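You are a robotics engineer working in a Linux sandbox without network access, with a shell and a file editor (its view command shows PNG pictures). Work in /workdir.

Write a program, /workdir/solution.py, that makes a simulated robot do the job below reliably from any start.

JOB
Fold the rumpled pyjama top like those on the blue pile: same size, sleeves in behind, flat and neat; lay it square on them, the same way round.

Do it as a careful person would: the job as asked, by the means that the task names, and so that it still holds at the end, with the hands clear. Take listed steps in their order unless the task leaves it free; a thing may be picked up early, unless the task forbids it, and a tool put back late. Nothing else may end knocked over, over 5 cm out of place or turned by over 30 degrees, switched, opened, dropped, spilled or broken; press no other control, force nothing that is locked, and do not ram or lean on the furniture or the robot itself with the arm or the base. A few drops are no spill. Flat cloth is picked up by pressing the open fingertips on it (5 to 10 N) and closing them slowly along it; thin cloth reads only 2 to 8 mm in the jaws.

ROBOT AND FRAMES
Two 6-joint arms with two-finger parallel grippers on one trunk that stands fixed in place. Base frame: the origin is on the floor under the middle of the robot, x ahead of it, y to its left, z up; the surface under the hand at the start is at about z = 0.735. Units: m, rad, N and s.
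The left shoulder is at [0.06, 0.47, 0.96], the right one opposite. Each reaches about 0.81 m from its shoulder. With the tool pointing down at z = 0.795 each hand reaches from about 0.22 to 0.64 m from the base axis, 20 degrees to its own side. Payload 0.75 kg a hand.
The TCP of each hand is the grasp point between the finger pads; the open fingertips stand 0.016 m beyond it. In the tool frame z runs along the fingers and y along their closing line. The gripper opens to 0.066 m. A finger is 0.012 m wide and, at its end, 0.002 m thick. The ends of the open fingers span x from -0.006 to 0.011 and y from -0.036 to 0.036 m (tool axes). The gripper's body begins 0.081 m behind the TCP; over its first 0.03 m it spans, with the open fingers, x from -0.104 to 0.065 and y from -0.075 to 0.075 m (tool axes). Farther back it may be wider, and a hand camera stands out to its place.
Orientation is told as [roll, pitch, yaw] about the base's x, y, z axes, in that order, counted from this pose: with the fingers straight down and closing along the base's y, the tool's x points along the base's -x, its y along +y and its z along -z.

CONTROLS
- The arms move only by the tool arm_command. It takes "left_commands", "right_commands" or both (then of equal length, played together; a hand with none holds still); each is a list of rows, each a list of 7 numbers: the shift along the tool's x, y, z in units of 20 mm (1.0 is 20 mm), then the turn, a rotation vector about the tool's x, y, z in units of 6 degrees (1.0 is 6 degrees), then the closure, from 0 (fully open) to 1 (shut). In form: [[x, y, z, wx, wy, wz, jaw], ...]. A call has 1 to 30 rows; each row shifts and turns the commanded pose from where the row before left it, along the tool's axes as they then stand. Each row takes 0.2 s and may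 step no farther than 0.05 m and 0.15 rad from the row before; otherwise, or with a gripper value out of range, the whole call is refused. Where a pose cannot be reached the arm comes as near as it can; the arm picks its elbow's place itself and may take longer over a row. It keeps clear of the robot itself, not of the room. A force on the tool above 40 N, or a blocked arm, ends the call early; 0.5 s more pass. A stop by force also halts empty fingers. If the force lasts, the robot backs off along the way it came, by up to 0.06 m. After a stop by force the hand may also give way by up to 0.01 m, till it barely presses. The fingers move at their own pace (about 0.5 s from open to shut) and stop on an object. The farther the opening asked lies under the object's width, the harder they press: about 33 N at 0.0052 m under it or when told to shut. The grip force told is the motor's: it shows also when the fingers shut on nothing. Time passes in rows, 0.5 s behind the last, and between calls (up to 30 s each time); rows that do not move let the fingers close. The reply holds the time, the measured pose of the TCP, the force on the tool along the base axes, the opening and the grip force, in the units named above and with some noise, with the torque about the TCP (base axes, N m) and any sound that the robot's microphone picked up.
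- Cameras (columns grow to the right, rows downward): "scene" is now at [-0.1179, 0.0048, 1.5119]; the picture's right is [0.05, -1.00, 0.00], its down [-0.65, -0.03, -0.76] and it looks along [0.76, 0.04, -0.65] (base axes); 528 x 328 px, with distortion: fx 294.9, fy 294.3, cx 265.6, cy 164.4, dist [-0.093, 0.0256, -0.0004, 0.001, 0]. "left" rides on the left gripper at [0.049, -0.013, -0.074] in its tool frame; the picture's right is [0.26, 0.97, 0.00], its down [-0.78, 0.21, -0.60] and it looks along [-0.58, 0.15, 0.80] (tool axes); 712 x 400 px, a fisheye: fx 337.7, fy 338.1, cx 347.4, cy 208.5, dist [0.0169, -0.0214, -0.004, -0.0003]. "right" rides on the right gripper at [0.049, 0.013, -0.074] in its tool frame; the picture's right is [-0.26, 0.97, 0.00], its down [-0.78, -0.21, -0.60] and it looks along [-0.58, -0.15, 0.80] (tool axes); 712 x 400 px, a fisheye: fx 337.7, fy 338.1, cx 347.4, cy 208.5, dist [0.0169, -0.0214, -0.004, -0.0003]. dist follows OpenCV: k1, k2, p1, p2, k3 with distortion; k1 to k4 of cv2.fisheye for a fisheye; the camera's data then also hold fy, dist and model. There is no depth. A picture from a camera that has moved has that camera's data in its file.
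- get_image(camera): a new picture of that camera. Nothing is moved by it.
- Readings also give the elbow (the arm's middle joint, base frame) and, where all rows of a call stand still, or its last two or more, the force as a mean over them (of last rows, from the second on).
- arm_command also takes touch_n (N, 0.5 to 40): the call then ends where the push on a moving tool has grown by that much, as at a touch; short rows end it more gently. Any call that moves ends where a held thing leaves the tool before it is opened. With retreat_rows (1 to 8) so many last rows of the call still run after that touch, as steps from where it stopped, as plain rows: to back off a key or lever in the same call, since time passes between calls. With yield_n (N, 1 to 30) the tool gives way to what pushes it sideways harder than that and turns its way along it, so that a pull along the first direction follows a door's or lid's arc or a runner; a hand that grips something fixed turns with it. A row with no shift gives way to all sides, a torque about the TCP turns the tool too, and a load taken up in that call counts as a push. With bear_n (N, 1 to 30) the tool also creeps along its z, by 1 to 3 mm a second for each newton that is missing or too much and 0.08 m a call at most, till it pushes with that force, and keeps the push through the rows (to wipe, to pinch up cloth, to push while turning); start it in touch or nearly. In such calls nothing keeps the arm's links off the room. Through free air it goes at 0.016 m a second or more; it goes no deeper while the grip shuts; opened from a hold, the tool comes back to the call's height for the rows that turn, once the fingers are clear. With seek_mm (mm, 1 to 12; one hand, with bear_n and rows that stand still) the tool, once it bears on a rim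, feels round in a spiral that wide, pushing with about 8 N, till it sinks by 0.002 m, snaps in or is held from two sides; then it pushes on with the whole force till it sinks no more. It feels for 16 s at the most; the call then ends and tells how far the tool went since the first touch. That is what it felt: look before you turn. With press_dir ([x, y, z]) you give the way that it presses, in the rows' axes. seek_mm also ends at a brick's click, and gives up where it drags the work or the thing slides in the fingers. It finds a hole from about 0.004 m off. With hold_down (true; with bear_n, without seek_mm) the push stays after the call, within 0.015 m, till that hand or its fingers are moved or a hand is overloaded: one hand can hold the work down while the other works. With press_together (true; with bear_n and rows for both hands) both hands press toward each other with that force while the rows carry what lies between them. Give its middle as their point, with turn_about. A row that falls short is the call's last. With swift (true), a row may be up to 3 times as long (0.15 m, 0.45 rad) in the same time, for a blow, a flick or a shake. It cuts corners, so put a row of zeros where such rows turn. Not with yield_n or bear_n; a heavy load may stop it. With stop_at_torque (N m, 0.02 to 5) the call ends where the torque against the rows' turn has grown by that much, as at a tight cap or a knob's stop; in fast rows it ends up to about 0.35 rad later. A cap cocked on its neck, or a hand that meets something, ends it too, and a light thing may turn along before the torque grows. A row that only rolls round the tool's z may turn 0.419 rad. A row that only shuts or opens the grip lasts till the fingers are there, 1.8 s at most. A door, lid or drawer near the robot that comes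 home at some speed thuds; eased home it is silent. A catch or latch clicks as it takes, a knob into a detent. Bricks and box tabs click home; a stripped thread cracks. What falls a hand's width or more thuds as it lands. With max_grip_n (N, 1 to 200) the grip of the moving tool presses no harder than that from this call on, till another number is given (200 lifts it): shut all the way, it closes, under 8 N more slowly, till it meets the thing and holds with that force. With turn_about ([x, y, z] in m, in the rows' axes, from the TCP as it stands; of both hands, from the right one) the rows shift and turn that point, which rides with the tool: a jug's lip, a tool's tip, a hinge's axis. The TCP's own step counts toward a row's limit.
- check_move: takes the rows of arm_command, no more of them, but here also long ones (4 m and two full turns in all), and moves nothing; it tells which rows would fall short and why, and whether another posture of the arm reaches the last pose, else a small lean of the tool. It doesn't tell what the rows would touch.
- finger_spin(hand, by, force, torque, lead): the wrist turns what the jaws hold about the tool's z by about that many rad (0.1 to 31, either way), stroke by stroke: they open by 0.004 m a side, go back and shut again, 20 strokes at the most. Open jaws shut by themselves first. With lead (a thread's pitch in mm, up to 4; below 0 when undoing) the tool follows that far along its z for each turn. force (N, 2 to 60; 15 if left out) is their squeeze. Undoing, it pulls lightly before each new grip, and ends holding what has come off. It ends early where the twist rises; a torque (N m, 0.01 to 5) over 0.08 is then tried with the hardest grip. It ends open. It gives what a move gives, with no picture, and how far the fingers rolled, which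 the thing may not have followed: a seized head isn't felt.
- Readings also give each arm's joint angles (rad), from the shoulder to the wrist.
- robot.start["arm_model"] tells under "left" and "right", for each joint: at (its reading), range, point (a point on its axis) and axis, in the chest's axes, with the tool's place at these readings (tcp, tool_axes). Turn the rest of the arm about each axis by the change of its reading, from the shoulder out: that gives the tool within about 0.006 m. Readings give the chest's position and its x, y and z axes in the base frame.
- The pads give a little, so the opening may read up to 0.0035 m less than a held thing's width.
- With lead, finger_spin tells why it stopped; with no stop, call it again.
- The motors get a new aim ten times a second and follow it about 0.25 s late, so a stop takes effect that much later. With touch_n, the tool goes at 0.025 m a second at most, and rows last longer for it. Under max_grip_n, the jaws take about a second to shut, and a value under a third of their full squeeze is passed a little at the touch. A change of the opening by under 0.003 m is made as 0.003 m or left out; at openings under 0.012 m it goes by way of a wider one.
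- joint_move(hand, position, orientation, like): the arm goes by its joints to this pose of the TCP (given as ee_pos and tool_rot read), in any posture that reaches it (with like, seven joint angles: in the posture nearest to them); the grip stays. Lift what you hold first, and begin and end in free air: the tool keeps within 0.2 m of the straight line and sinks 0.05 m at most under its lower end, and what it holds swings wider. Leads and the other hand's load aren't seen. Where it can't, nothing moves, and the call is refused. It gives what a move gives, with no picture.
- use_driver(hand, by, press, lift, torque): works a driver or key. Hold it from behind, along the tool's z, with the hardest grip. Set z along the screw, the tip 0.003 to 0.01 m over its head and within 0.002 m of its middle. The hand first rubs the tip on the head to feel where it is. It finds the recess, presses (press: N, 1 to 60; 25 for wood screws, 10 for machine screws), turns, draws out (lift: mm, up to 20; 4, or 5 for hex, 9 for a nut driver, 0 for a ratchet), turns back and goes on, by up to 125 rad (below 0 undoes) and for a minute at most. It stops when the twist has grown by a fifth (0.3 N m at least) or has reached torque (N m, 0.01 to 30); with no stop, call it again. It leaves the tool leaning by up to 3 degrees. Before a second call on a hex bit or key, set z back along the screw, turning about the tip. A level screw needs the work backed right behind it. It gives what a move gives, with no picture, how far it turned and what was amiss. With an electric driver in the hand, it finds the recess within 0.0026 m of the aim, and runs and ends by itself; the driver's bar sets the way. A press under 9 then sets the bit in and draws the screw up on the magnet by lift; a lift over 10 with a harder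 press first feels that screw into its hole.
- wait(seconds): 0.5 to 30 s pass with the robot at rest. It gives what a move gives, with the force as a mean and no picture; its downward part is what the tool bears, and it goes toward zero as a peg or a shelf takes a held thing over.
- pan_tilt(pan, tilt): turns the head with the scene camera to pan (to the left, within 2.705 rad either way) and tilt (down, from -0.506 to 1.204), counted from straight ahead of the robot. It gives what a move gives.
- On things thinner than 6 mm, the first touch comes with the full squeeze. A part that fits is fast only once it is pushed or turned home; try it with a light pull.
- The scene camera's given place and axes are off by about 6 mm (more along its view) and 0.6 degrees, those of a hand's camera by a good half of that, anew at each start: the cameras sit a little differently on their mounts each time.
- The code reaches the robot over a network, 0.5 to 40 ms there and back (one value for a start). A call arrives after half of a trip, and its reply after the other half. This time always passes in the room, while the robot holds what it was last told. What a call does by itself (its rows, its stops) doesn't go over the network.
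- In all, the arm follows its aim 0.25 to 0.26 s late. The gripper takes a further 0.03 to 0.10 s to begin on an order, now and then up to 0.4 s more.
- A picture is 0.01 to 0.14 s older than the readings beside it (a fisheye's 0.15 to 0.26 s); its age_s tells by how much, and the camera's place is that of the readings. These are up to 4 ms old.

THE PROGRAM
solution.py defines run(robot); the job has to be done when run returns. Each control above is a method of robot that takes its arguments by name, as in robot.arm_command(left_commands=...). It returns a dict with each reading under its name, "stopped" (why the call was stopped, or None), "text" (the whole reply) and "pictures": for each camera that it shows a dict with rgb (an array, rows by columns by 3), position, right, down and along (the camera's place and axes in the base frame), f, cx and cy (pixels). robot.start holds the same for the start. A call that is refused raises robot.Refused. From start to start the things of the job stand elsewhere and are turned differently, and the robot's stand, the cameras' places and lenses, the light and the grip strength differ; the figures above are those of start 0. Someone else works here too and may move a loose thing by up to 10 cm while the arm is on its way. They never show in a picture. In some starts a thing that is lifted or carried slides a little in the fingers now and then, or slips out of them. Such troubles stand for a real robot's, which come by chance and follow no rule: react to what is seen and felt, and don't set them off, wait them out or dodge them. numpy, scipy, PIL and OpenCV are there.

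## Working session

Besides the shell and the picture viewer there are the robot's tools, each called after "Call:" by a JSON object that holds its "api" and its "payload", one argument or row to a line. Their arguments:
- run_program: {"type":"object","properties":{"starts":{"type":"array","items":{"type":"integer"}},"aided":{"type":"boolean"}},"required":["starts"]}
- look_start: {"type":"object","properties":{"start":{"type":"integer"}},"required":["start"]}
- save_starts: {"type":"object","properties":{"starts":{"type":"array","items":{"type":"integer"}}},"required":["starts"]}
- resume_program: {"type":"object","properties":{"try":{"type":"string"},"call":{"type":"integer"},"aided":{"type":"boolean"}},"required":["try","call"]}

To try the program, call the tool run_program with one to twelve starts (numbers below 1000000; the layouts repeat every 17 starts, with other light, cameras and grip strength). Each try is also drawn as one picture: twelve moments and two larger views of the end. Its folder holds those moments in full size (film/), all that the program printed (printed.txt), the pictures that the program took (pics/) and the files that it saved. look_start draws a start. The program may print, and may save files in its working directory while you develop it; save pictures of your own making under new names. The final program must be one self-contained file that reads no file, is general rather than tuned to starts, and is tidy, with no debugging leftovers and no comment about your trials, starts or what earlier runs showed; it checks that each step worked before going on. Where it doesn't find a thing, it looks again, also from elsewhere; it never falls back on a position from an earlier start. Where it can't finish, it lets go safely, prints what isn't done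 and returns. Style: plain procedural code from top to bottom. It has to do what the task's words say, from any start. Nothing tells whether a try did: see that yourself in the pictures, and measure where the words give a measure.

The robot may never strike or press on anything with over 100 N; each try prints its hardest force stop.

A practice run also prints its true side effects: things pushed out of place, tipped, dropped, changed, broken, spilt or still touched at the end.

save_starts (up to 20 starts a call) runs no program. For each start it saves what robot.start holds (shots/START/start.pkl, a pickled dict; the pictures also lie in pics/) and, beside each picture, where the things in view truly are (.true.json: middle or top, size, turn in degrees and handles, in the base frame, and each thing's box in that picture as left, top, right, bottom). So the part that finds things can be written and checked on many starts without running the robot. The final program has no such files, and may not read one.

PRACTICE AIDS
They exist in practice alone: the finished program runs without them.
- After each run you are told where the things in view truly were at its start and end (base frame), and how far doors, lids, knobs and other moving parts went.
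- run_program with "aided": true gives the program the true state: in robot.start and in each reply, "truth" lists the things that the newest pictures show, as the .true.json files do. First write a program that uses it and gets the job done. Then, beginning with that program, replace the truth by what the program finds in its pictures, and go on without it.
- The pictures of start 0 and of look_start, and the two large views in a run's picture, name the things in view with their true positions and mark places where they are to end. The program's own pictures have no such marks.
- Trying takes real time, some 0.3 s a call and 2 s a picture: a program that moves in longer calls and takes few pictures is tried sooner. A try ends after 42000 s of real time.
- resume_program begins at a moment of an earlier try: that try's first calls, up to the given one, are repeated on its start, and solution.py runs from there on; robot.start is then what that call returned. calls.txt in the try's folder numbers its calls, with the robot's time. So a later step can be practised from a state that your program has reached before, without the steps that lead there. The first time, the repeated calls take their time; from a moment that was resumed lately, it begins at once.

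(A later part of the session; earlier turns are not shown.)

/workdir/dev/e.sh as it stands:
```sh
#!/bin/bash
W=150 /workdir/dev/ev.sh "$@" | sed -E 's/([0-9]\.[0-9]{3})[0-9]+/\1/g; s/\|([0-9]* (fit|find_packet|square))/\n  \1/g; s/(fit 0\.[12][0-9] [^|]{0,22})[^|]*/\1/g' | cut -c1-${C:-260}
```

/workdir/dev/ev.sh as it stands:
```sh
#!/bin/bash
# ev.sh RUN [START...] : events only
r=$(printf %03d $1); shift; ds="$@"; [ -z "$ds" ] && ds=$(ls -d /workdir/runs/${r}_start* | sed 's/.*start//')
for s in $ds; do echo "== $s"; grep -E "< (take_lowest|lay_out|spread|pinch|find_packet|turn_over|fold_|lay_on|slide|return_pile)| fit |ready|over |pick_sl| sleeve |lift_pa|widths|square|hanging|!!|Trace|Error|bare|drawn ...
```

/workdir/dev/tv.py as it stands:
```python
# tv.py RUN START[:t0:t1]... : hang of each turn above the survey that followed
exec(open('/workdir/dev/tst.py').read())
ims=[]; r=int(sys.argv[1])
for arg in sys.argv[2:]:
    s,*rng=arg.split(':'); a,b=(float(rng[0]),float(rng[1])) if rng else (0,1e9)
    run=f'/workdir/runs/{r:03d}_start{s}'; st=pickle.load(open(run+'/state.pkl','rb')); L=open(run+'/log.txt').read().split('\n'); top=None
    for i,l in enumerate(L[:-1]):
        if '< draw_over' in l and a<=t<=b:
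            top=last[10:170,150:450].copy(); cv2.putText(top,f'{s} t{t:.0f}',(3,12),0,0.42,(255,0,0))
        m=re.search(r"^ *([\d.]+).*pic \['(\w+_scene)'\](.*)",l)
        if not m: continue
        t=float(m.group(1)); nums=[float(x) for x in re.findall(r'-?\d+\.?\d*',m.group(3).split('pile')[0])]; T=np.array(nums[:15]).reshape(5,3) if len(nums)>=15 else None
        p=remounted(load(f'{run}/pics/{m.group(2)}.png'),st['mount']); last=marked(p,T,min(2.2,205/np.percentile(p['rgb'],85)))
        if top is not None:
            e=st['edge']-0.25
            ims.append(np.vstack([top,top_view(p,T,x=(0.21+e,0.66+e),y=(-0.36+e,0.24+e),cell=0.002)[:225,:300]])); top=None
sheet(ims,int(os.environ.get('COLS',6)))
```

Call:
{"api": "run_program", "payload": {
  "starts": [81,82,83,84,75,70],
  "aided": true
}}

```text
start 81: the program ran to its end; ended at 382 s after 247 calls; force stops 0; side effects: none; picture: runs/045_start81/film.png
truly, at the start (base frame, m): rumpled pyjama top middle [0.511, -0.015, 0.757], its own corners (two of the hem, then the upper outer ends) [[0.463, -0.043, 0.738], [0.514, -0.009, 0.737], [0.55, -0.073, 0.736], [0.455, 0.095, 0.737]], the middle of its top edge [0.553, 0.025, 0.737], 22% lying open; slatted drainer middle [0.32, -0.355, 0.744], turned 0.0 degrees; folded pyjama top middle [0.583, 0.31, 0.766], turned -58.0 degrees; folded pyjama top middle [0.588, 0.315, 0.745], turned -60.0 degrees
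truly, at the end (base frame, m): rumpled pyjama top middle [0.589, 0.299, 0.789], its own corners (two of the hem, then the upper outer ends) [[0.654, 0.387, 0.788], [0.672, 0.344, 0.786], [0.568, 0.356, 0.785], [0.637, 0.261, 0.794]], the middle of its top edge [0.68, 0.352, 0.788], 25% lying open; pink soap middle [0.32, -0.47, 0.747], turned 0.0 degrees; soap dish middle [0.32, -0.595, 0.75], turned 0.0 degrees; slatted drainer middle [0.32, -0.355, 0.744], turned 0.0 degrees; soap lid middle [0.32, -0.72, 0.759], turned 0.0 degrees

start 82: the program ran to its end; ended at 256 s after 164 calls; force stops 0; side effects: none; picture: runs/045_start82/film.png
truly, at the start (base frame, m): rumpled pyjama top middle [0.478, -0.007, 0.757], its own corners (two of the hem, then the upper outer ends) [[0.424, -0.022, 0.738], [0.483, -0.002, 0.737], [0.5, -0.074, 0.736], [0.454, 0.114, 0.737]], the middle of its top edge [0.529, 0.019, 0.737], 22% lying open; slatted drainer middle [0.32, -0.355, 0.744], turned 0.0 degrees; pink soap middle [0.32, -0.47, 0.747], turned 0.0 degrees; folded pyjama top middle [0.562, 0.396, 0.766], turned -83.0 degrees
truly, at the end (base frame, m): rumpled pyjama top middle [0.549, 0.388, 0.79], its own corners (two of the hem, then the upper outer ends) [[0.64, 0.437, 0.798], [0.648, 0.389, 0.785], [0.535, 0.429, 0.783], [0.57, 0.347, 0.79]], the middle of its top edge [0.639, 0.405, 0.788], 27% lying open; pink soap middle [0.32, -0.47, 0.747], turned 0.0 degrees; soap dish middle [0.32, -0.595, 0.75], turned 0.0 degrees; slatted drainer middle [0.32, -0.355, 0.744], turned 0.0 degrees; soap lid middle [0.32, -0.72, 0.759], turned 0.0 degrees; folded pyjama top middle [0.56, 0.387, 0.766], turned -79.0 degrees; folded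 pyjama top middle [0.571, 0.4, 0.745], turned -81.0 degrees

start 83: the program ran to its end; ended at 278 s after 172 calls; force stops 0; side effects: none; picture: runs/045_start83/film.png
truly, at the start (base frame, m): rumpled pyjama top middle [0.449, -0.022, 0.757], its own corners (two of the hem, then the upper outer ends) [[0.395, -0.034, 0.738], [0.455, -0.018, 0.737], [0.468, -0.09, 0.736], [0.431, 0.099, 0.737]], the middle of its top edge [0.502, 0.002, 0.737], 22% lying open; slatted drainer middle [0.32, -0.355, 0.744], turned 0.0 degrees; folded pyjama top middle [0.577, 0.291, 0.766], turned -109.0 degrees; folded pyjama top middle [0.586, 0.293, 0.745], turned -112.0 degrees; pink soap middle [0.32, -0.47, 0.747], turned 0.0 degrees
truly, at the end (base frame, m): rumpled pyjama top middle [0.581, 0.304, 0.791], its own corners (two of the hem, then the upper outer ends) [[0.649, 0.293, 0.784], [0.653, 0.256, 0.786], [0.584, 0.351, 0.786], [0.608, 0.239, 0.791]], the middle of its top edge [0.677, 0.25, 0.778], 24% lying open; pink soap middle [0.32, -0.47, 0.747], turned 0.0 degrees; soap dish middle [0.32, -0.595, 0.75], turned 0.0 degrees; slatted drainer middle [0.32, -0.355, 0.744], turned 0.0 degrees; soap lid middle [0.32, -0.72, 0.759], turned 0.0 degrees

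start 84: the program ran to its end; ended at 242 s after 151 calls; force stops 0; side effects: none; picture: runs/045_start84/film.png
truly, at the start (base frame, m): rumpled pyjama top middle [0.453, 0.066, 0.757], its own corners (two of the hem, then the upper outer ends) [[0.397, 0.063, 0.738], [0.459, 0.07, 0.737], [0.46, -0.004, 0.736], [0.455, 0.189, 0.737]], the middle of its top edge [0.508, 0.082, 0.737], 22% lying open; slatted drainer middle [0.32, -0.355, 0.744], turned 0.0 degrees; pink soap middle [0.32, -0.47, 0.747], turned 0.0 degrees
truly, at the end (base frame, m): rumpled pyjama top middle [0.526, 0.365, 0.791], its own corners (two of the hem, then the upper outer ends) [[0.632, 0.365, 0.789], [0.604, 0.31, 0.789], [0.519, 0.4, 0.788], [0.531, 0.306, 0.796]], the middle of its top edge [0.617, 0.335, 0.783], 25% lying open; pink soap middle [0.32, -0.47, 0.747], turned 0.0 degrees; soap dish middle [0.32, -0.595, 0.75], turned 0.0 degrees; slatted drainer middle [0.32, -0.355, 0.744], turned 0.0 degrees; soap lid middle [0.32, -0.72, 0.759], turned 0.0 degrees; folded pyjama top middle [0.532, 0.366, 0.766], turned -110.0 degrees; folded pyjama top middle [0.542, 0.369, 0.745], turned -112.0 degrees

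start 75: the program ran to its end; ended at 274 s after 186 calls; force stops 0; side effects: none; picture: runs/045_start75/film.png
truly, at the start (base frame, m): rumpled pyjama top middle [0.516, 0.121, 0.757], its own corners (two of the hem, then the upper outer ends) [[0.462, 0.107, 0.738], [0.521, 0.126, 0.737], [0.537, 0.054, 0.736], [0.494, 0.242, 0.737]], the middle of its top edge [0.567, 0.147, 0.737], 22% lying open; slatted drainer middle [0.37, -0.305, 0.744], turned 0.0 degrees; folded pyjama top middle [0.552, 0.409, 0.766], turned -83.0 degrees; folded pyjama top middle [0.564, 0.418, 0.745], turned -86.0 degrees; pink soap middle [0.37, -0.42, 0.747], turned 0.0 degrees
truly, at the end (base frame, m): rumpled pyjama top middle [0.39, -0.026, 0.743], its own corners (two of the hem, then the upper outer ends) [[0.353, 0.192, 0.742], [0.366, 0.167, 0.756], [0.383, -0.134, 0.757], [0.455, -0.144, 0.742]], the middle of its top edge [0.402, -0.22, 0.737], 49% lying open; soap dish middle [0.37, -0.545, 0.75], turned 0.0 degrees; pink soap middle [0.37, -0.42, 0.747], turned 0.0 degrees; soap lid middle [0.37, -0.67, 0.759], turned 0.0 degrees; slatted drainer middle [0.37, -0.305, 0.744], turned 0.0 degrees; folded pyjama top middle [0.552, 0.409, 0.766], turned -83.0 degrees; folded pyjama top middle [0.564, 0.418, 0.745], turned -86.0 degrees
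Not done: the top does not lie neatly folded on the pile.

start 70: the program ran to its end; ended at 288 s after 175 calls; force stops 0; side effects: none; picture: runs/045_start70/film.png
truly, at the start (base frame, m): rumpled pyjama top middle [0.485, 0.059, 0.757], its own corners (two of the hem, then the upper outer ends) [[0.438, 0.03, 0.738], [0.488, 0.065, 0.737], [0.525, 0.002, 0.736], [0.427, 0.168, 0.737]], the middle of its top edge [0.526, 0.1, 0.737], 22% lying open; slatted drainer middle [0.32, -0.355, 0.744], turned 0.0 degrees; pink soap middle [0.32, -0.47, 0.747], turned 0.0 degrees
truly, at the end (base frame, m): rumpled pyjama top middle [0.457, 0.044, 0.753], its own corners (two of the hem, then the upper outer ends) [[0.367, 0.064, 0.737], [0.452, 0.195, 0.737], [0.461, 0.175, 0.736], [0.472, -0.168, 0.767]], the middle of its top edge [0.49, -0.033, 0.737], 32% lying open; pink soap middle [0.32, -0.47, 0.747], turned 0.0 degrees; soap dish middle [0.32, -0.595, 0.75], turned 0.0 degrees; slatted drainer middle [0.32, -0.355, 0.744], turned 0.0 degrees; folded pyjama top middle [0.451, 0.435, 0.766], turned -120.0 degrees; soap lid middle [0.32, -0.72, 0.759], turned 0.0 degrees; folded pyjama top middle [0.459, 0.438, 0.745], turned -123.0 degrees
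Not done: the top does not lie neatly folded on the pile.
```

```bash
cd /workdir/dev; cat > tt.sh <<'EOF'
#!/bin/bash
grep -H "TRUE\|square\|stopped" /workdir/runs/$(printf %03d $1)*/log.txt | sed -E 's/.*_start//; s/\/log.txt//; s/^([0-9]+): *([0-9]+)\.[0-9] +[0-9]+/\1 t\2/; s/, /,/g' | cut -c1-250
EOF
chmod +x tt.sh; C=250 ./e.sh 45 | sed -E 's/\|[0-9]+ bare [0-9]+ [0-9]+//g; s/\[\[.*//; s/\{.left.*//' | grep -v square; ./tt.sh 45; python3 fv.py 45 81 82 83 84
```

```text
== 70
26 tl=0.258|40 tl=0.406|44 hanging 0.328 0.218|47 hanging 0.317 0.202|56 lay_out=right
  56 fit 0.40 [0.452 -0.163] -42 [1.005 0.991] hem-1:0.0 hem1:0.0 sho-1:0.5 sid-1:0.0 sid1:0.5 sle-1:0.1|72 hanging 0.368 0.384|82 lay_out=left
  82 fit 0.38 [0.269 -0.261] -99 [0.989 1.019] hem-1:0.3 nec-1:0.0 nec1:0.0 sho-1:0.0 sho1:0.0 sid-1:0.0 sle-1:0.0 sle1:0.8|94 hanging 0.361 0.266|104 lay_out=right
  104 fit 0.24 [0.475 -0.036] -21 [0.|116 hanging 0.358 0.365|126 lay_out=left
  126 fit 0.47 [0.479 -0.219] -79 [0.988 0.965] nec-1:0.0 nec1:0.7 sho-1:0.0 sho1:0.6 sid-1:0.9 sle-1:0.0 sle1:0.0|142 spread=F|168 tl=0.239|186 tl=0.398|190 hanging 0.269 0.169|192 hanging 0.251 0.142|201 lay_out=right
  201 fit 0.35 [0.422 -0.159] -44 [1.013 1.007] hem-1:0.0 hem1:0.0 sho-1:0.3 sid-1:0.0 sid1:0.4 sle-1:0.0|214 hanging 0.370 0.389|224 lay_out=left
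  224 fit 0.31 [0.404 -0.211] -77 [0.994 0.952] hem-1:0.5 hem1:0.9 nec-1:0.0 nec1:0.0 sho-1:0.5 sho1:0.0 sid-1:0.0 sle-1:0.0 sle1:0.0|236 hanging 0.384 0.271|245 lay_out=right
  245 fit 0.31 [0.376 -0.182] -57 [1.008 1.004] hem-1:0.0 hem1:0.0 sho-1:0.3 sid-1:0.0 sid1:0.4 sle-1:0.0 sle1:0.8|258 hanging 0.350 0.355|268 lay_out=left
  268 fit 0.29 [0.4 -0.248] -95 [0.99|285 spread=F|288 return_pile=T|
== 75
28 tl=0.221|41 tl=0.456|45 hanging 0.269 0.240|47 hanging 0.352 0.237|57 lay_out=right
  57 fit 0.47 [0.52 -0.102] -44 [1.016 1.012] hem-1:0.0 hem1:0.0 sid-1:0.0 sid1:0.6 sle-1:0.1|76 draw_over=None
  79 fit 0.82 [0.393 -0.228] -89 [1.018 0.976] hem1:0.9 sle1:0.5|99 draw_over=None
  103 fit 0.91 [0.419 -0.215] -80 [1.019 1. ] hem-1:0.9 sle1:0.9
  126 fit 0.73 [0.411 -0.206] -85 [1.004 0.998] hem1:0.6 nec1:0.9 sid1:0.7|126 widths [0.201 0.185 0.175 0.166 0.141] [0.107 0.094]|170 tl=0.417|188 tl=0.422|192 hanging 0.319 0.228|194 hanging 0.326 0.235|204 lay_out=right
  204 fit 0.40 [0.465 -0.101] -46 [1.013 0.979] hem-1:0.0 hem1:0.0 sho-1:0.5 sid-1:0.0 sid1:0.6 sle-1:0.0|223 draw_over=None
  226 fit 0.66 [0.368 -0.222] -98 [1.011 0.972] sid-1:0.4 sle1:0.7|246 draw_over=None
  250 fit 0.93 [0.382 -0.215] -85 [0.988 0.999] sid1:0.9 sle1:0.9
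  273 fit 0.76 [0.404 -0.209] -85 [1.012 1.012] hem1:0.6 sid1:0.9|273 widths [0.188 0.186 0.178 0.164 0.145] [0.085 0.103]|273 return_pile=T|
== 81
7 bare 38 1302|36 tl=0.227|80 tl=None|89 spread=F|118 tl=0.323|135 tl=0.414|139 hanging 0.308 0.305|141 hanging 0.312 0.308|151 lay_out=left
  151 fit 0.26 [0.416 -0.311] -84 [0.|163 hanging 0.363 0.251|172 lay_out=right
  172 fit 0.55 [0.49 -0.153] -36 [1.018 0.944] hem-1:0.0 hem1:0.0 nec-1:0.8 sid-1:0.2 sid1:0.7 sle-1:0.7|193 draw_over=None
  196 fit 0.67 [0.366 -0.308] -93 [1.019 1.023] nec-1:0.1 nec1:0.9 sid-1:0.7|217 draw_over=None
  221 fit 0.91 [0.369 -0.274] -89 [1.019 1.031] sid1:0.9|242 draw_over=None
  246 fit 0.91 [0.364 -0.283] -91 [1.019 1.029]
  268 fit 0.95 [0.388 -0.275] -90 [0.981 1.022] hem-1:0.9 nec1:0.8|268 widths [0.17 0.166 0.168 0.162 0.16 ] [0.091 0.079]|282 drawn [-0.008 0.165] 
  292 find_packet={centre:[0.387 -0.001], angle:-1.670, size:[0.22 0.173], fill:0.978}
  307 find_packet={centre:[0.433 -0.145], angle:3.139, size:[0.227 0.169], fill:0.985}
  320 find_packet={centre:[0.433 -0.145], angle:3.139, size:[0.227 0.169], fill:0.986}|337 lift_packet=|345 over 0.005 
== 82
25 tl=0.269|52 tl=0.413|56 hanging 0.388 0.276|58 hanging 0.393 0.265|67 lay_out=right
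  67 fit 0.63 [0.478 -0.124] -44 [1.019 0.999] hem-1:0.0 hem1:0.0 sid-1:0.2 sid1:0.8|88 draw_over=None
  91 fit 0.84 [0.358 -0.258] -93 [1.018 0.992] nec-1:0.9 sho-1:0.2|117 draw_over=None
  121 fit 0.96 [0.363 -0.239] -89 [1.016 0.995] hem1:0.9
  143 fit 0.96 [0.383 -0.24 ] -90 [1.002 1. ] hem1:0.8|143 widths [0.172 0.176 0.174 0.17 0.162] [0.09 0.082]|157 drawn [-0.003 0.158] 
  166 find_packet={centre:[0.381 0.022], angle:-1.600, size:[0.21 0.178], fill:0.987}
  180 find_packet={centre:[0.433 -0.135], angle:3.104, size:[0.213 0.177], fill:0.984}
  194 find_packet={centre:[0.433 -0.135], angle:3.122, size:[0.213 0.177], fill:0.986}|210 lift_packet=|218 over 0.004 
== 83
7 bare 18 1503|36 tl=0.258|52 tl=0.437|56 hanging 0.292 0.190|58 hanging 0.301 0.207|68 lay_out=right
  68 fit 0.44 [0.482 -0.11 ] -39 [1.017 1.012] hem-1:0.0 hem1:0.0 sid-1:0.0 sid1:0.6 sle-1:0.1|88 draw_over=None
  91 fit 0.65 [0.409 -0.25 ] -92 [0.996 1.002] sid-1:0.0 sle1:0.8|111 draw_over=None
  115 fit 0.92 [0.374 -0.249] -89 [1.018 1.012] sle1:0.9
  138 fit 0.97 [0.389 -0.243] -89 [0.983 1.006] hem1:0.8|138 widths [0.166 0.17 0.17 0.166 0.156] [0.098 0.07 ]|152 drawn [0.002 0.155] 
  162 find_packet={centre:[0.391 0.02 ], angle:-1.659, size:[0.225 0.168], fill:0.981}
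  177 find_packet={centre:[0.43 -0.125], angle:3.157, size:[0.233 0.168], fill:0.980}
  190 find_packet={centre:[0.43 -0.125], angle:3.139, size:[0.233 0.169], fill:0.980}|212 pinch=F|212 lift_packet=None
  216 find_packet={centre:[0.457 -0.122], angle:3.139, size:[0.218 0.168], fill:0.978}|232 lift_packet=|241 over -0.005 
== 84
25 tl=0.239|38 tl=0.438|42 hanging 0.268 0.135|44 hanging 0.293 0.183|54 lay_out=right
  54 fit 0.42 [0.44 -0.154] -47 [1.015 1.004] hem-1:0.0 hem1:0.0 sho-1:0.6 sid-1:0.0 sid1:0.6 sle-1:0.0|74 draw_over=None
  77 fit 0.65 [0.37 -0.28] -96 [1.014 0.979] sid-1:0.6 sle1:0.6|99 draw_over=None
  102 fit 0.82 [0.382 -0.277] -88 [0.993 1.014] sid1:0.9 sle1:0.7
  129 fit 0.91 [0.402 -0.268] -88 [0.997 1.016] hem1:0.9|129 widths [0.188 0.177 0.172 0.169 0.16 ] [0.095 0.092]|143 drawn [-0.015 0.159] 
  154 find_packet={centre:[0.384 -0.001], angle:-1.566, size:[0.21 0.18], fill:0.978}
  168 find_packet={centre:[0.442 -0.141], angle:3.157, size:[0.219 0.18 ], fill:0.979}
  181 find_packet={centre:[0.442 -0.141], angle:3.157, size:[0.219 0.18 ], fill:0.979}|197 lift_packet=|205 over -0.008 
70 t285 TRUE laid centre [201,-336,-24] top 27 corners [[64,-204,2],[183,-179,-35],[296,-536,-22],[323,-504,-1]] neck [268,-386,-40] hem [113,-363,-40] [121,-207,-40] 0.32
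70 t288 TRUE end centre [201,-336,-24] top 27 corners [[64,-204,2],[183,-179,-35],[296,-536,-22],[323,-504,-1]] neck [268,-386,-40] hem [113,-363,-40] [121,-207,-40] 0.32
75 t273 TRUE laid centre [-214,-412,-34] top -11 corners [[-306,-593,-33],[-286,-177,-38],[-157,-183,-39],[-123,-584,-39]] neck [-226,-606,-40] hem [-224,-191,-35] [-214,-218,-21] 0.49
75 t273 TRUE end centre [-214,-412,-34] top -11 corners [[-306,-593,-33],[-286,-177,-38],[-157,-183,-39],[-123,-584,-39]] neck [-226,-606,-40] hem [-224,-191,-35] [-214,-218,-21] 0.49
81 t348 TRUE wiped centre [-16,5,13] top 54 corners [[-110,-81,13],[-110,93,10],[81,-79,14],[92,84,2]] neck [75,-6,27] hem [88,37,12] [81,-5,11] 0.24
81 t363 square [-0.009  0.002] 0.0 [[8,10,4,-2,-4,0,0],[2,2,5,5,5,8,10],[-6,-5,-4,-4,-4,-3,-4],[-3,-2,-2,-2,-1,-2,-2]]
81 t368 TRUE laid centre [-16,5,13] top 45 corners [[-110,-81,13],[-110,93,10],[83,-76,3],[92,84,2]] neck [85,-7,15] hem [88,37,12] [81,-5,10] 0.24
81 t381 TRUE end centre [196,222,12] top 33 corners [[68,228,12],[179,96,17],[229,351,2],[325,215,13]] neck [283,281,11] hem [255,315,11] [276,273,9] 0.25
82 t222 TRUE wiped centre [-12,0,14] top 44 corners [[-104,-81,11],[-93,94,9],[100,-81,5],[112,62,14]] neck [77,-3,12] hem [85,32,20] [87,-16,8] 0.26
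82 t237 square [-0.017  0.009] 0.0 [[6,4,10,14,16,12,17],[4,3,9,9,6,8,6],[-2,0,0,0,0,0,-2],[-2,0,4,3,2,0,-2]]
82 t242 TRUE laid centre [-12,0,14] top 44 corners [[-104,-81,11],[-93,94,9],[100,-81,5],[112,62,14]] neck [77,-3,12] hem [85,32,20] [87,-16,8] 0.26
82 t255 TRUE end centre [-11,3,13] top 43 corners [[-102,-79,14],[-93,97,7],[101,-82,4],[114,62,12]] neck [81,3,11] hem [88,34,21] [87,-15,8] 0.27
83 t244 TRUE wiped centre [-12,-6,17] top 44 corners [[-97,82,17],[-86,-98,19],[83,-82,7],[87,79,7]] neck [96,-14,1] hem [53,13,10] [75,-20,8] 0.24
83 t258 square [ 0.009 -0.01 ] 0.0 [[19,-1,-3,3,8,6,3],[-6,-3,-3,-4,-3,-2,-3],[0,0,1,1,1,1,0],[-1,9,8,6,2,1,-2]]
83 t264 TRUE laid centre [-12,-7,16] top 44 corners [[-96,81,17],[-86,-97,19],[87,79,7],[109,-54,29]] neck [96,-14,1] hem [53,13,9] [75,-20,8] 0.24
83 t277 TRUE end centre [212,192,14] top 46 corners [[102,153,27],[187,309,10],[292,87,24],[340,215,3]] neck [302,128,1] hem [279,174,7] [279,137,9] 0.24
84 t209 TRUE wiped centre [-7,-6,16] top 52 corners [[-95,-95,11],[-88,88,14],[95,-86,6],[103,69,22]] neck [78,5,20] hem [92,30,20] [86,-29,13] 0.25
84 t223 square [-0.004  0.001] 0.0 [[5,3,6,9,9,21,18],[-2,-3,-4,-4,-3,-3,-2],[2,0,1,1,1,1,0],[1,11,9,7,4,1,-2]]
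84 t228 TRUE laid centre [-7,-6,16] top 41 corners [[-95,-96,11],[-89,88,14],[95,-86,6],[105,71,19]] neck [90,-2,7] hem [93,32,15] [86,-30,13] 0.25
84 t241 TRUE end centre [-5,-3,14] top 39 corners [[-96,-91,14],[-87,92,14],[96,-86,6],[109,74,14]] neck [90,0,6] hem [94,33,12] [87,-28,12] 0.25
(1600, 1362, 3)
```

View /workdir/pics/a.png

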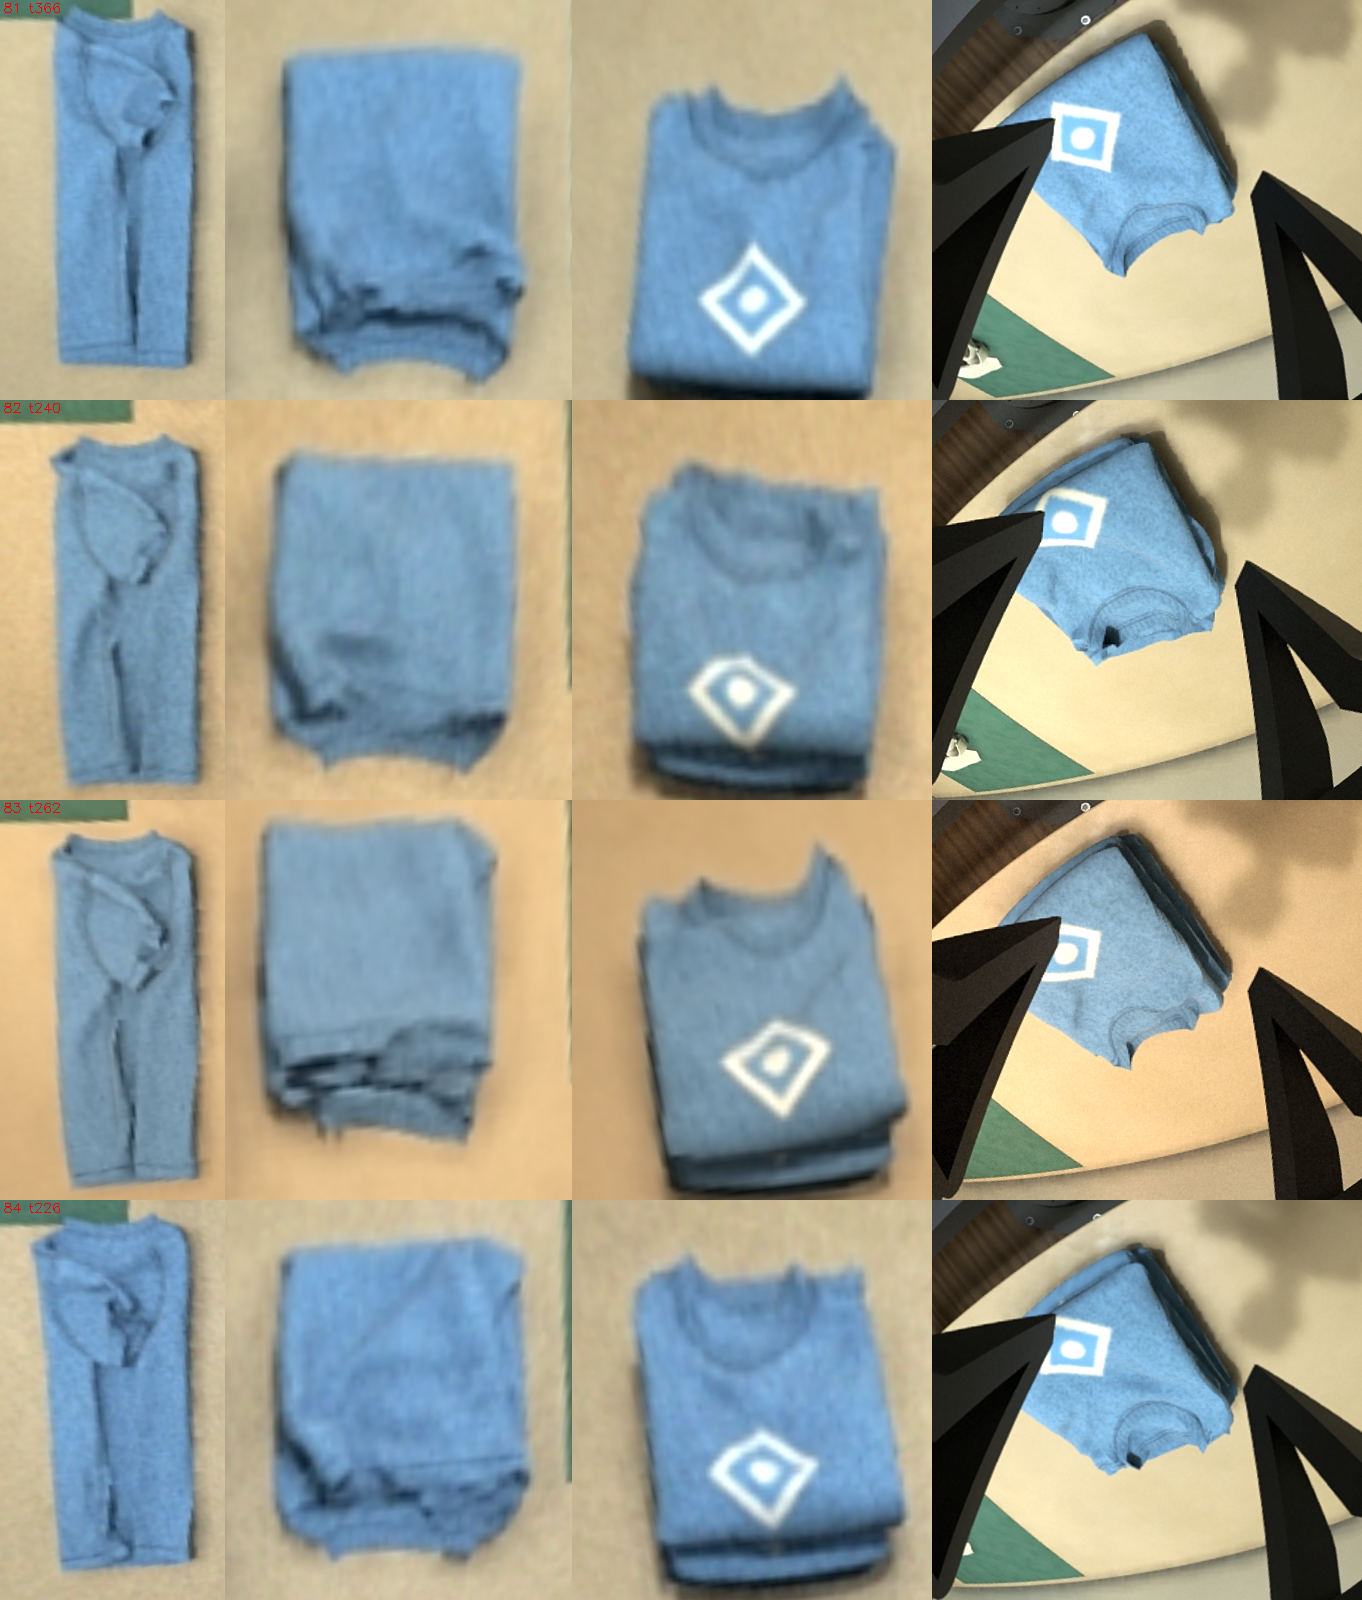

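```bash
cd /workdir/dev; for f in ../runs/04[145]_*/log.txt; do echo -n "${f:8:11} "; grep -E " lack | drawn |find_packet| excess | radius " $f | sed -E 's/.*lack (-?[0-9]\.[0-9]{3}).*/lack \1/; s/.*excess (-?[0-9]\.[0-9]{3}).*/exc \1/; s/.*radius.*\((0\.[0-9]{3}).*\((0\.[0-9]{3}).*/rad \1 \2/; s/.*drawn (\[[^]]*\]).*/dr \1/; s/.*size:(\[[^]]*\]).*/\1/' | head -7 | tr '\n' ' '; echo; done; awk '$1>=190 && $1<=232' ../runs/045_start83/log.txt | grep -E "#[0-9]+ [0-9]+" | cut -c1-190; python3 tv.py 45 70 75
```

```text
041_start51 rad 0.034 0.107 exc 0.016 dr [0.008 0.151] lack -0.005 [0.218 0.184] [0.224 0.177] [0.224 0.177] 
041_start54 rad 0.036 0.096 exc 0.004 dr [-0.001  0.149] lack 0.001 [0.213 0.182] [0.221 0.175] [0.221 0.175] 
041_start55 rad 0.034 0.101 exc 0.014 dr [-0.015  0.158] lack 0.010 [0.218 0.176] [0.222 0.188] [0.223 0.188] 
041_start56 rad 0.032 0.119 exc 0.004 dr [-0.01   0.146] lack 0.020 [0.217 0.182] [0.22  0.183] [0.22  0.184] 
041_start58 
041_start63 rad 0.029 0.123 exc 0.006 dr [0.001 0.163] lack -0.006 [0.213 0.176] [0.217 0.175] [0.217 0.175] 
044_start69 rad 0.025 0.101 exc 0.002 dr [-0.005  0.158] lack -0.000 [0.215 0.175] [0.219 0.178] [0.219 0.178] 
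044_start72 rad 0.029 0.113 exc 0.007 dr [0.004 0.159] lack 0.011 [0.219 0.179] [0.221 0.19 ] [0.221 0.19 ] 
044_start74 rad 0.041 0.115 exc 0.010 dr [0.014 0.153] lack 0.004 [0.216 0.174] [0.225 0.174] [0.225 0.174] 
044_start76 rad 0.030 0.111 exc 0.008 dr [0.003 0.154] lack 0.016 [0.22  0.172] [0.231 0.171] [0.23  0.172] 
044_start78 rad 0.032 0.107 exc 0.005 dr [-0.004  0.159] lack 0.000 [0.218 0.166] [0.223 0.168] [0.223 0.168] 
044_start79 rad 0.038 0.122 exc 0.016 dr [-0.012  0.152] lack 0.019 [0.22  0.171] [0.226 0.172] [0.227 0.173] 
045_start70 
045_start75 rad 0.028 0.120 exc 0.002 rad 0.034 0.095 exc 0.006 
045_start81 rad 0.042 0.116 exc -0.001 dr [-0.008  0.165] lack 0.000 [0.22  0.173] [0.227 0.169] [0.227 0.169] 
045_start82 rad 0.029 0.110 exc 0.001 dr [-0.003  0.158] lack -0.003 [0.21  0.178] [0.213 0.177] [0.213 0.177] 
045_start83 rad 0.034 0.114 exc 0.004 dr [0.002 0.155] lack 0.006 [0.225 0.168] [0.233 0.168] [0.233 0.169] 
045_start84 rad 0.027 0.094 exc 0.010 dr [-0.015  0.159] lack -0.015 [0.21 0.18] [0.219 0.18 ] [0.219 0.18 ] 
 190.8  1757   #119 12  l[0.243 0.494 1.023] e[ 4. -6. -7.] F[ 2. -1. -7.] w65.3 q4=-0.0 r[ 0.24  -0.502  1.028] e[ 0. -2. -2.] F[ 1.  2. -6.] w65.9 q4=0.0
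 195.8  1761   #121 18  l[ 0.336 -0.053  0.791] e[-5.  4. -4.] F[ 2. -4.  4.] w65.3 q4=-0.1 r[ 0.334 -0.194  0.79 ] e[-7. -1. -5.] F[3. 0. 6.] w65.9 q4=-0.0
 197.2  1772   #124 3  l[ 0.335 -0.05   0.756] e[-1.  1. -1.] F[-2.  3.  4.] w65.3 q4=-0.1 r[ 0.34  -0.207  0.759] e[1. 1. 2.] F[-3. -2. 12.] w65.9 q4=-0.0
 200.6  1816   #125 14  l[ 0.368 -0.054  0.754] e[ 2. -2.  5.] F[-1.  3.  9.] w4.3 q4=-0.5
 203.9  1864   #126 14  r[ 0.371 -0.205  0.753] e[1. 1. 3.] F[-7. -7. 12.] w6.5 q4=-0.7
 204.7  1876   #127 1  l[ 0.368 -0.053  0.756] e[ 2. -0. -1.] F[  9. -17.  -1.] w15.1 q4=-0.5
 206.3  1895   #128 5  l[ 0.336 -0.064  0.756] e[-1.  1. -1.] F[-9. 16. 12.] w65.9 q4=-0.1
 209.8  1941   #129 14  l[ 0.37  -0.072  0.752] e[ 4. -6.  3.] F[ 4. -6. 10.] w4.6 q4=-0.5
 210.7  1954   #130 1  l[ 0.378 -0.071  0.757] e[12. -5.  5.] F[4. 1. 9.] w31.3 q4=-0.5 r[ 0.376 -0.203  0.757] e[6. 3. 4.] F[-2. -2. 15.] w31.3 q4=-0.7
 212.3  1973   #131 4  l[ 0.371 -0.067  0.835] e[ 5. -0. -8.] F[ 3. -9. -5.] w32.7 q4=-0.4 r[ 0.376 -0.202  0.842] e[ 6.  4. -1.] F[ -0.   0. -10.] w32.7 q4=-0.4
 216.0  1976   #132 15  l[0.241 0.497 1.02 ] e[  1.  -3. -10.] F[ 3. -3. -8.] w63.7 q4=-0.0 r[ 0.244 -0.498  1.032] e[4. 2. 2.] F[ 3. -2. -6.] w63.7 q4=-0.0
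 220.9  1981   #134 18  l[ 0.372 -0.047  0.791] e[-3.  7. -4.] F[ 3. -4.  4.] w63.7 q4=-0.1 r[ 0.369 -0.191  0.787] e[-6. -1. -8.] F[1. 1. 5.] w63.7 q4=0.0
 222.3  1990   #137 3  l[ 0.364 -0.05   0.756] e[-2.  0. -1.] F[-7. 12.  7.] w63.7 q4=-0.1 r[ 0.372 -0.2    0.761] e[-2.  2.  4.] F[2. 3. 6.] w63.7 q4=0.0
 225.8  2028   #138 14  l[ 0.396 -0.06   0.753] e[ 1. -9.  4.] F[-3.  3. 11.] w4.9 q4=-0.4
 229.2  2094   #139 14  r[ 0.403 -0.197  0.754] e[-1.  4.  4.] F[-8. -6. 12.] w8.1 q4=-0.6
 230.9  2138   #143 4  l[ 0.415 -0.066  0.811] e[ 1. -6. -9.] F[-16.  22.   1.] w4.6 q4=-0.1 r[ 0.422 -0.192  0.818] e[ 2.  6. -2.] F[-1.  1. -9.] w7.8 q4=0.0
(385, 1800, 3)
```

View /workdir/pics/a.png

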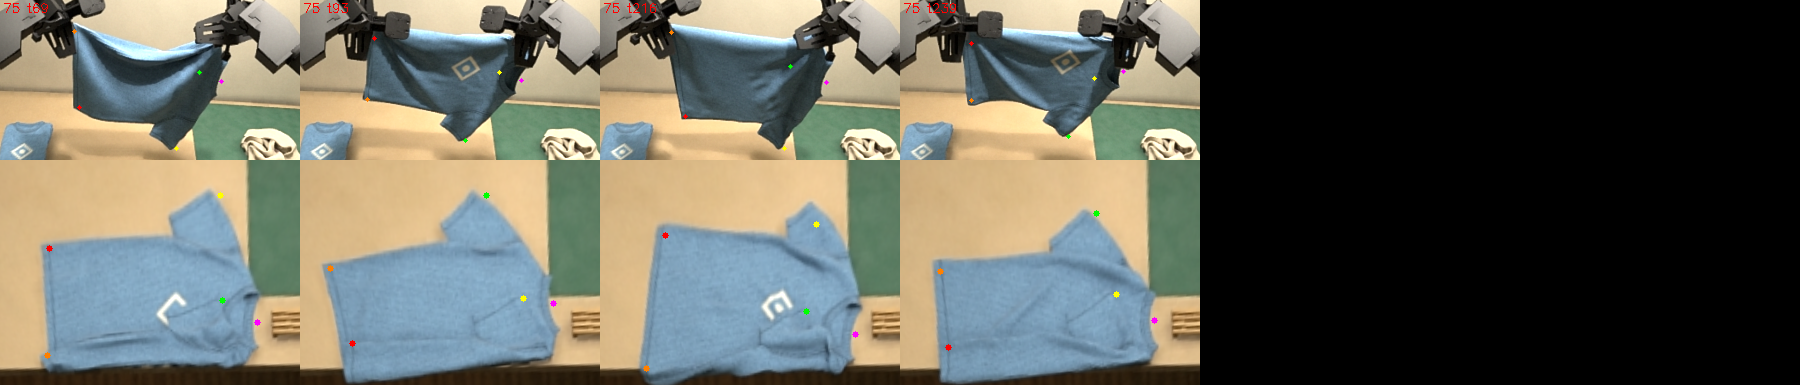

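```bash
cd /workdir/dev; ls; wc -l p*.py x*.py; cat build.sh; cat xv.py
```

```text
air.py
air2.py
all.py
base0.py
base1.py
build.sh
e.sh
ev.sh
fake.py
fits.py
fr.py
fr2.py
fr3.py
fv.py
grid.py
hang.py
hh.py
hl.py
hooks.py
hv.py
lg.sh
look.py
lv.py
mont.py
nk.py
offs.py
old
p1_core.py
p2_table.py
p2_zfit.py
p3_air.py
p4_pinch.py
p5_fold.py
p6_pile.py
p8_begin.py
pk.py
plot.py
pw.py
raw.py
rl.sh
seq.py
sim1.py
sim2.py
sim3.py
sim4.py
sim5.py
sim6.py
sm.sh
sub.py
sv.py
sw.py
te.py
tr.py
tst.py
tt.sh
tv.py
two.py
undef.py
x10.py
x11.py
x12.py
x13.py
x14.py
x15.py
x4.py
x5.py
x6.py
x7.py
x8.py
x9.py
xc.py
xr.py
xt.py
xv.py
zoom.py
  372 p1_core.py
  169 p2_table.py
  123 p2_zfit.py
  194 p3_air.py
  146 p4_pinch.py
  192 p5_fold.py
  201 p6_pile.py
  101 p8_begin.py
   20 pk.py
   13 plot.py
   28 pw.py
    8 x10.py
   39 x11.py
   23 x12.py
   13 x13.py
    7 x14.py
    8 x15.py
   38 x4.py
    7 x5.py
   29 x6.py
   43 x7.py
   17 x8.py
   20 x9.py
    8 xc.py
   30 xr.py
   36 xt.py
    1 xv.py
 1886 total
#!/bin/bash
cd /workdir/dev; cat p[0-8]_*.py "$@" hooks.py > ../solution.py; python3 -m py_compile ../solution.py
V = dict(attempts=8, time=200)
```

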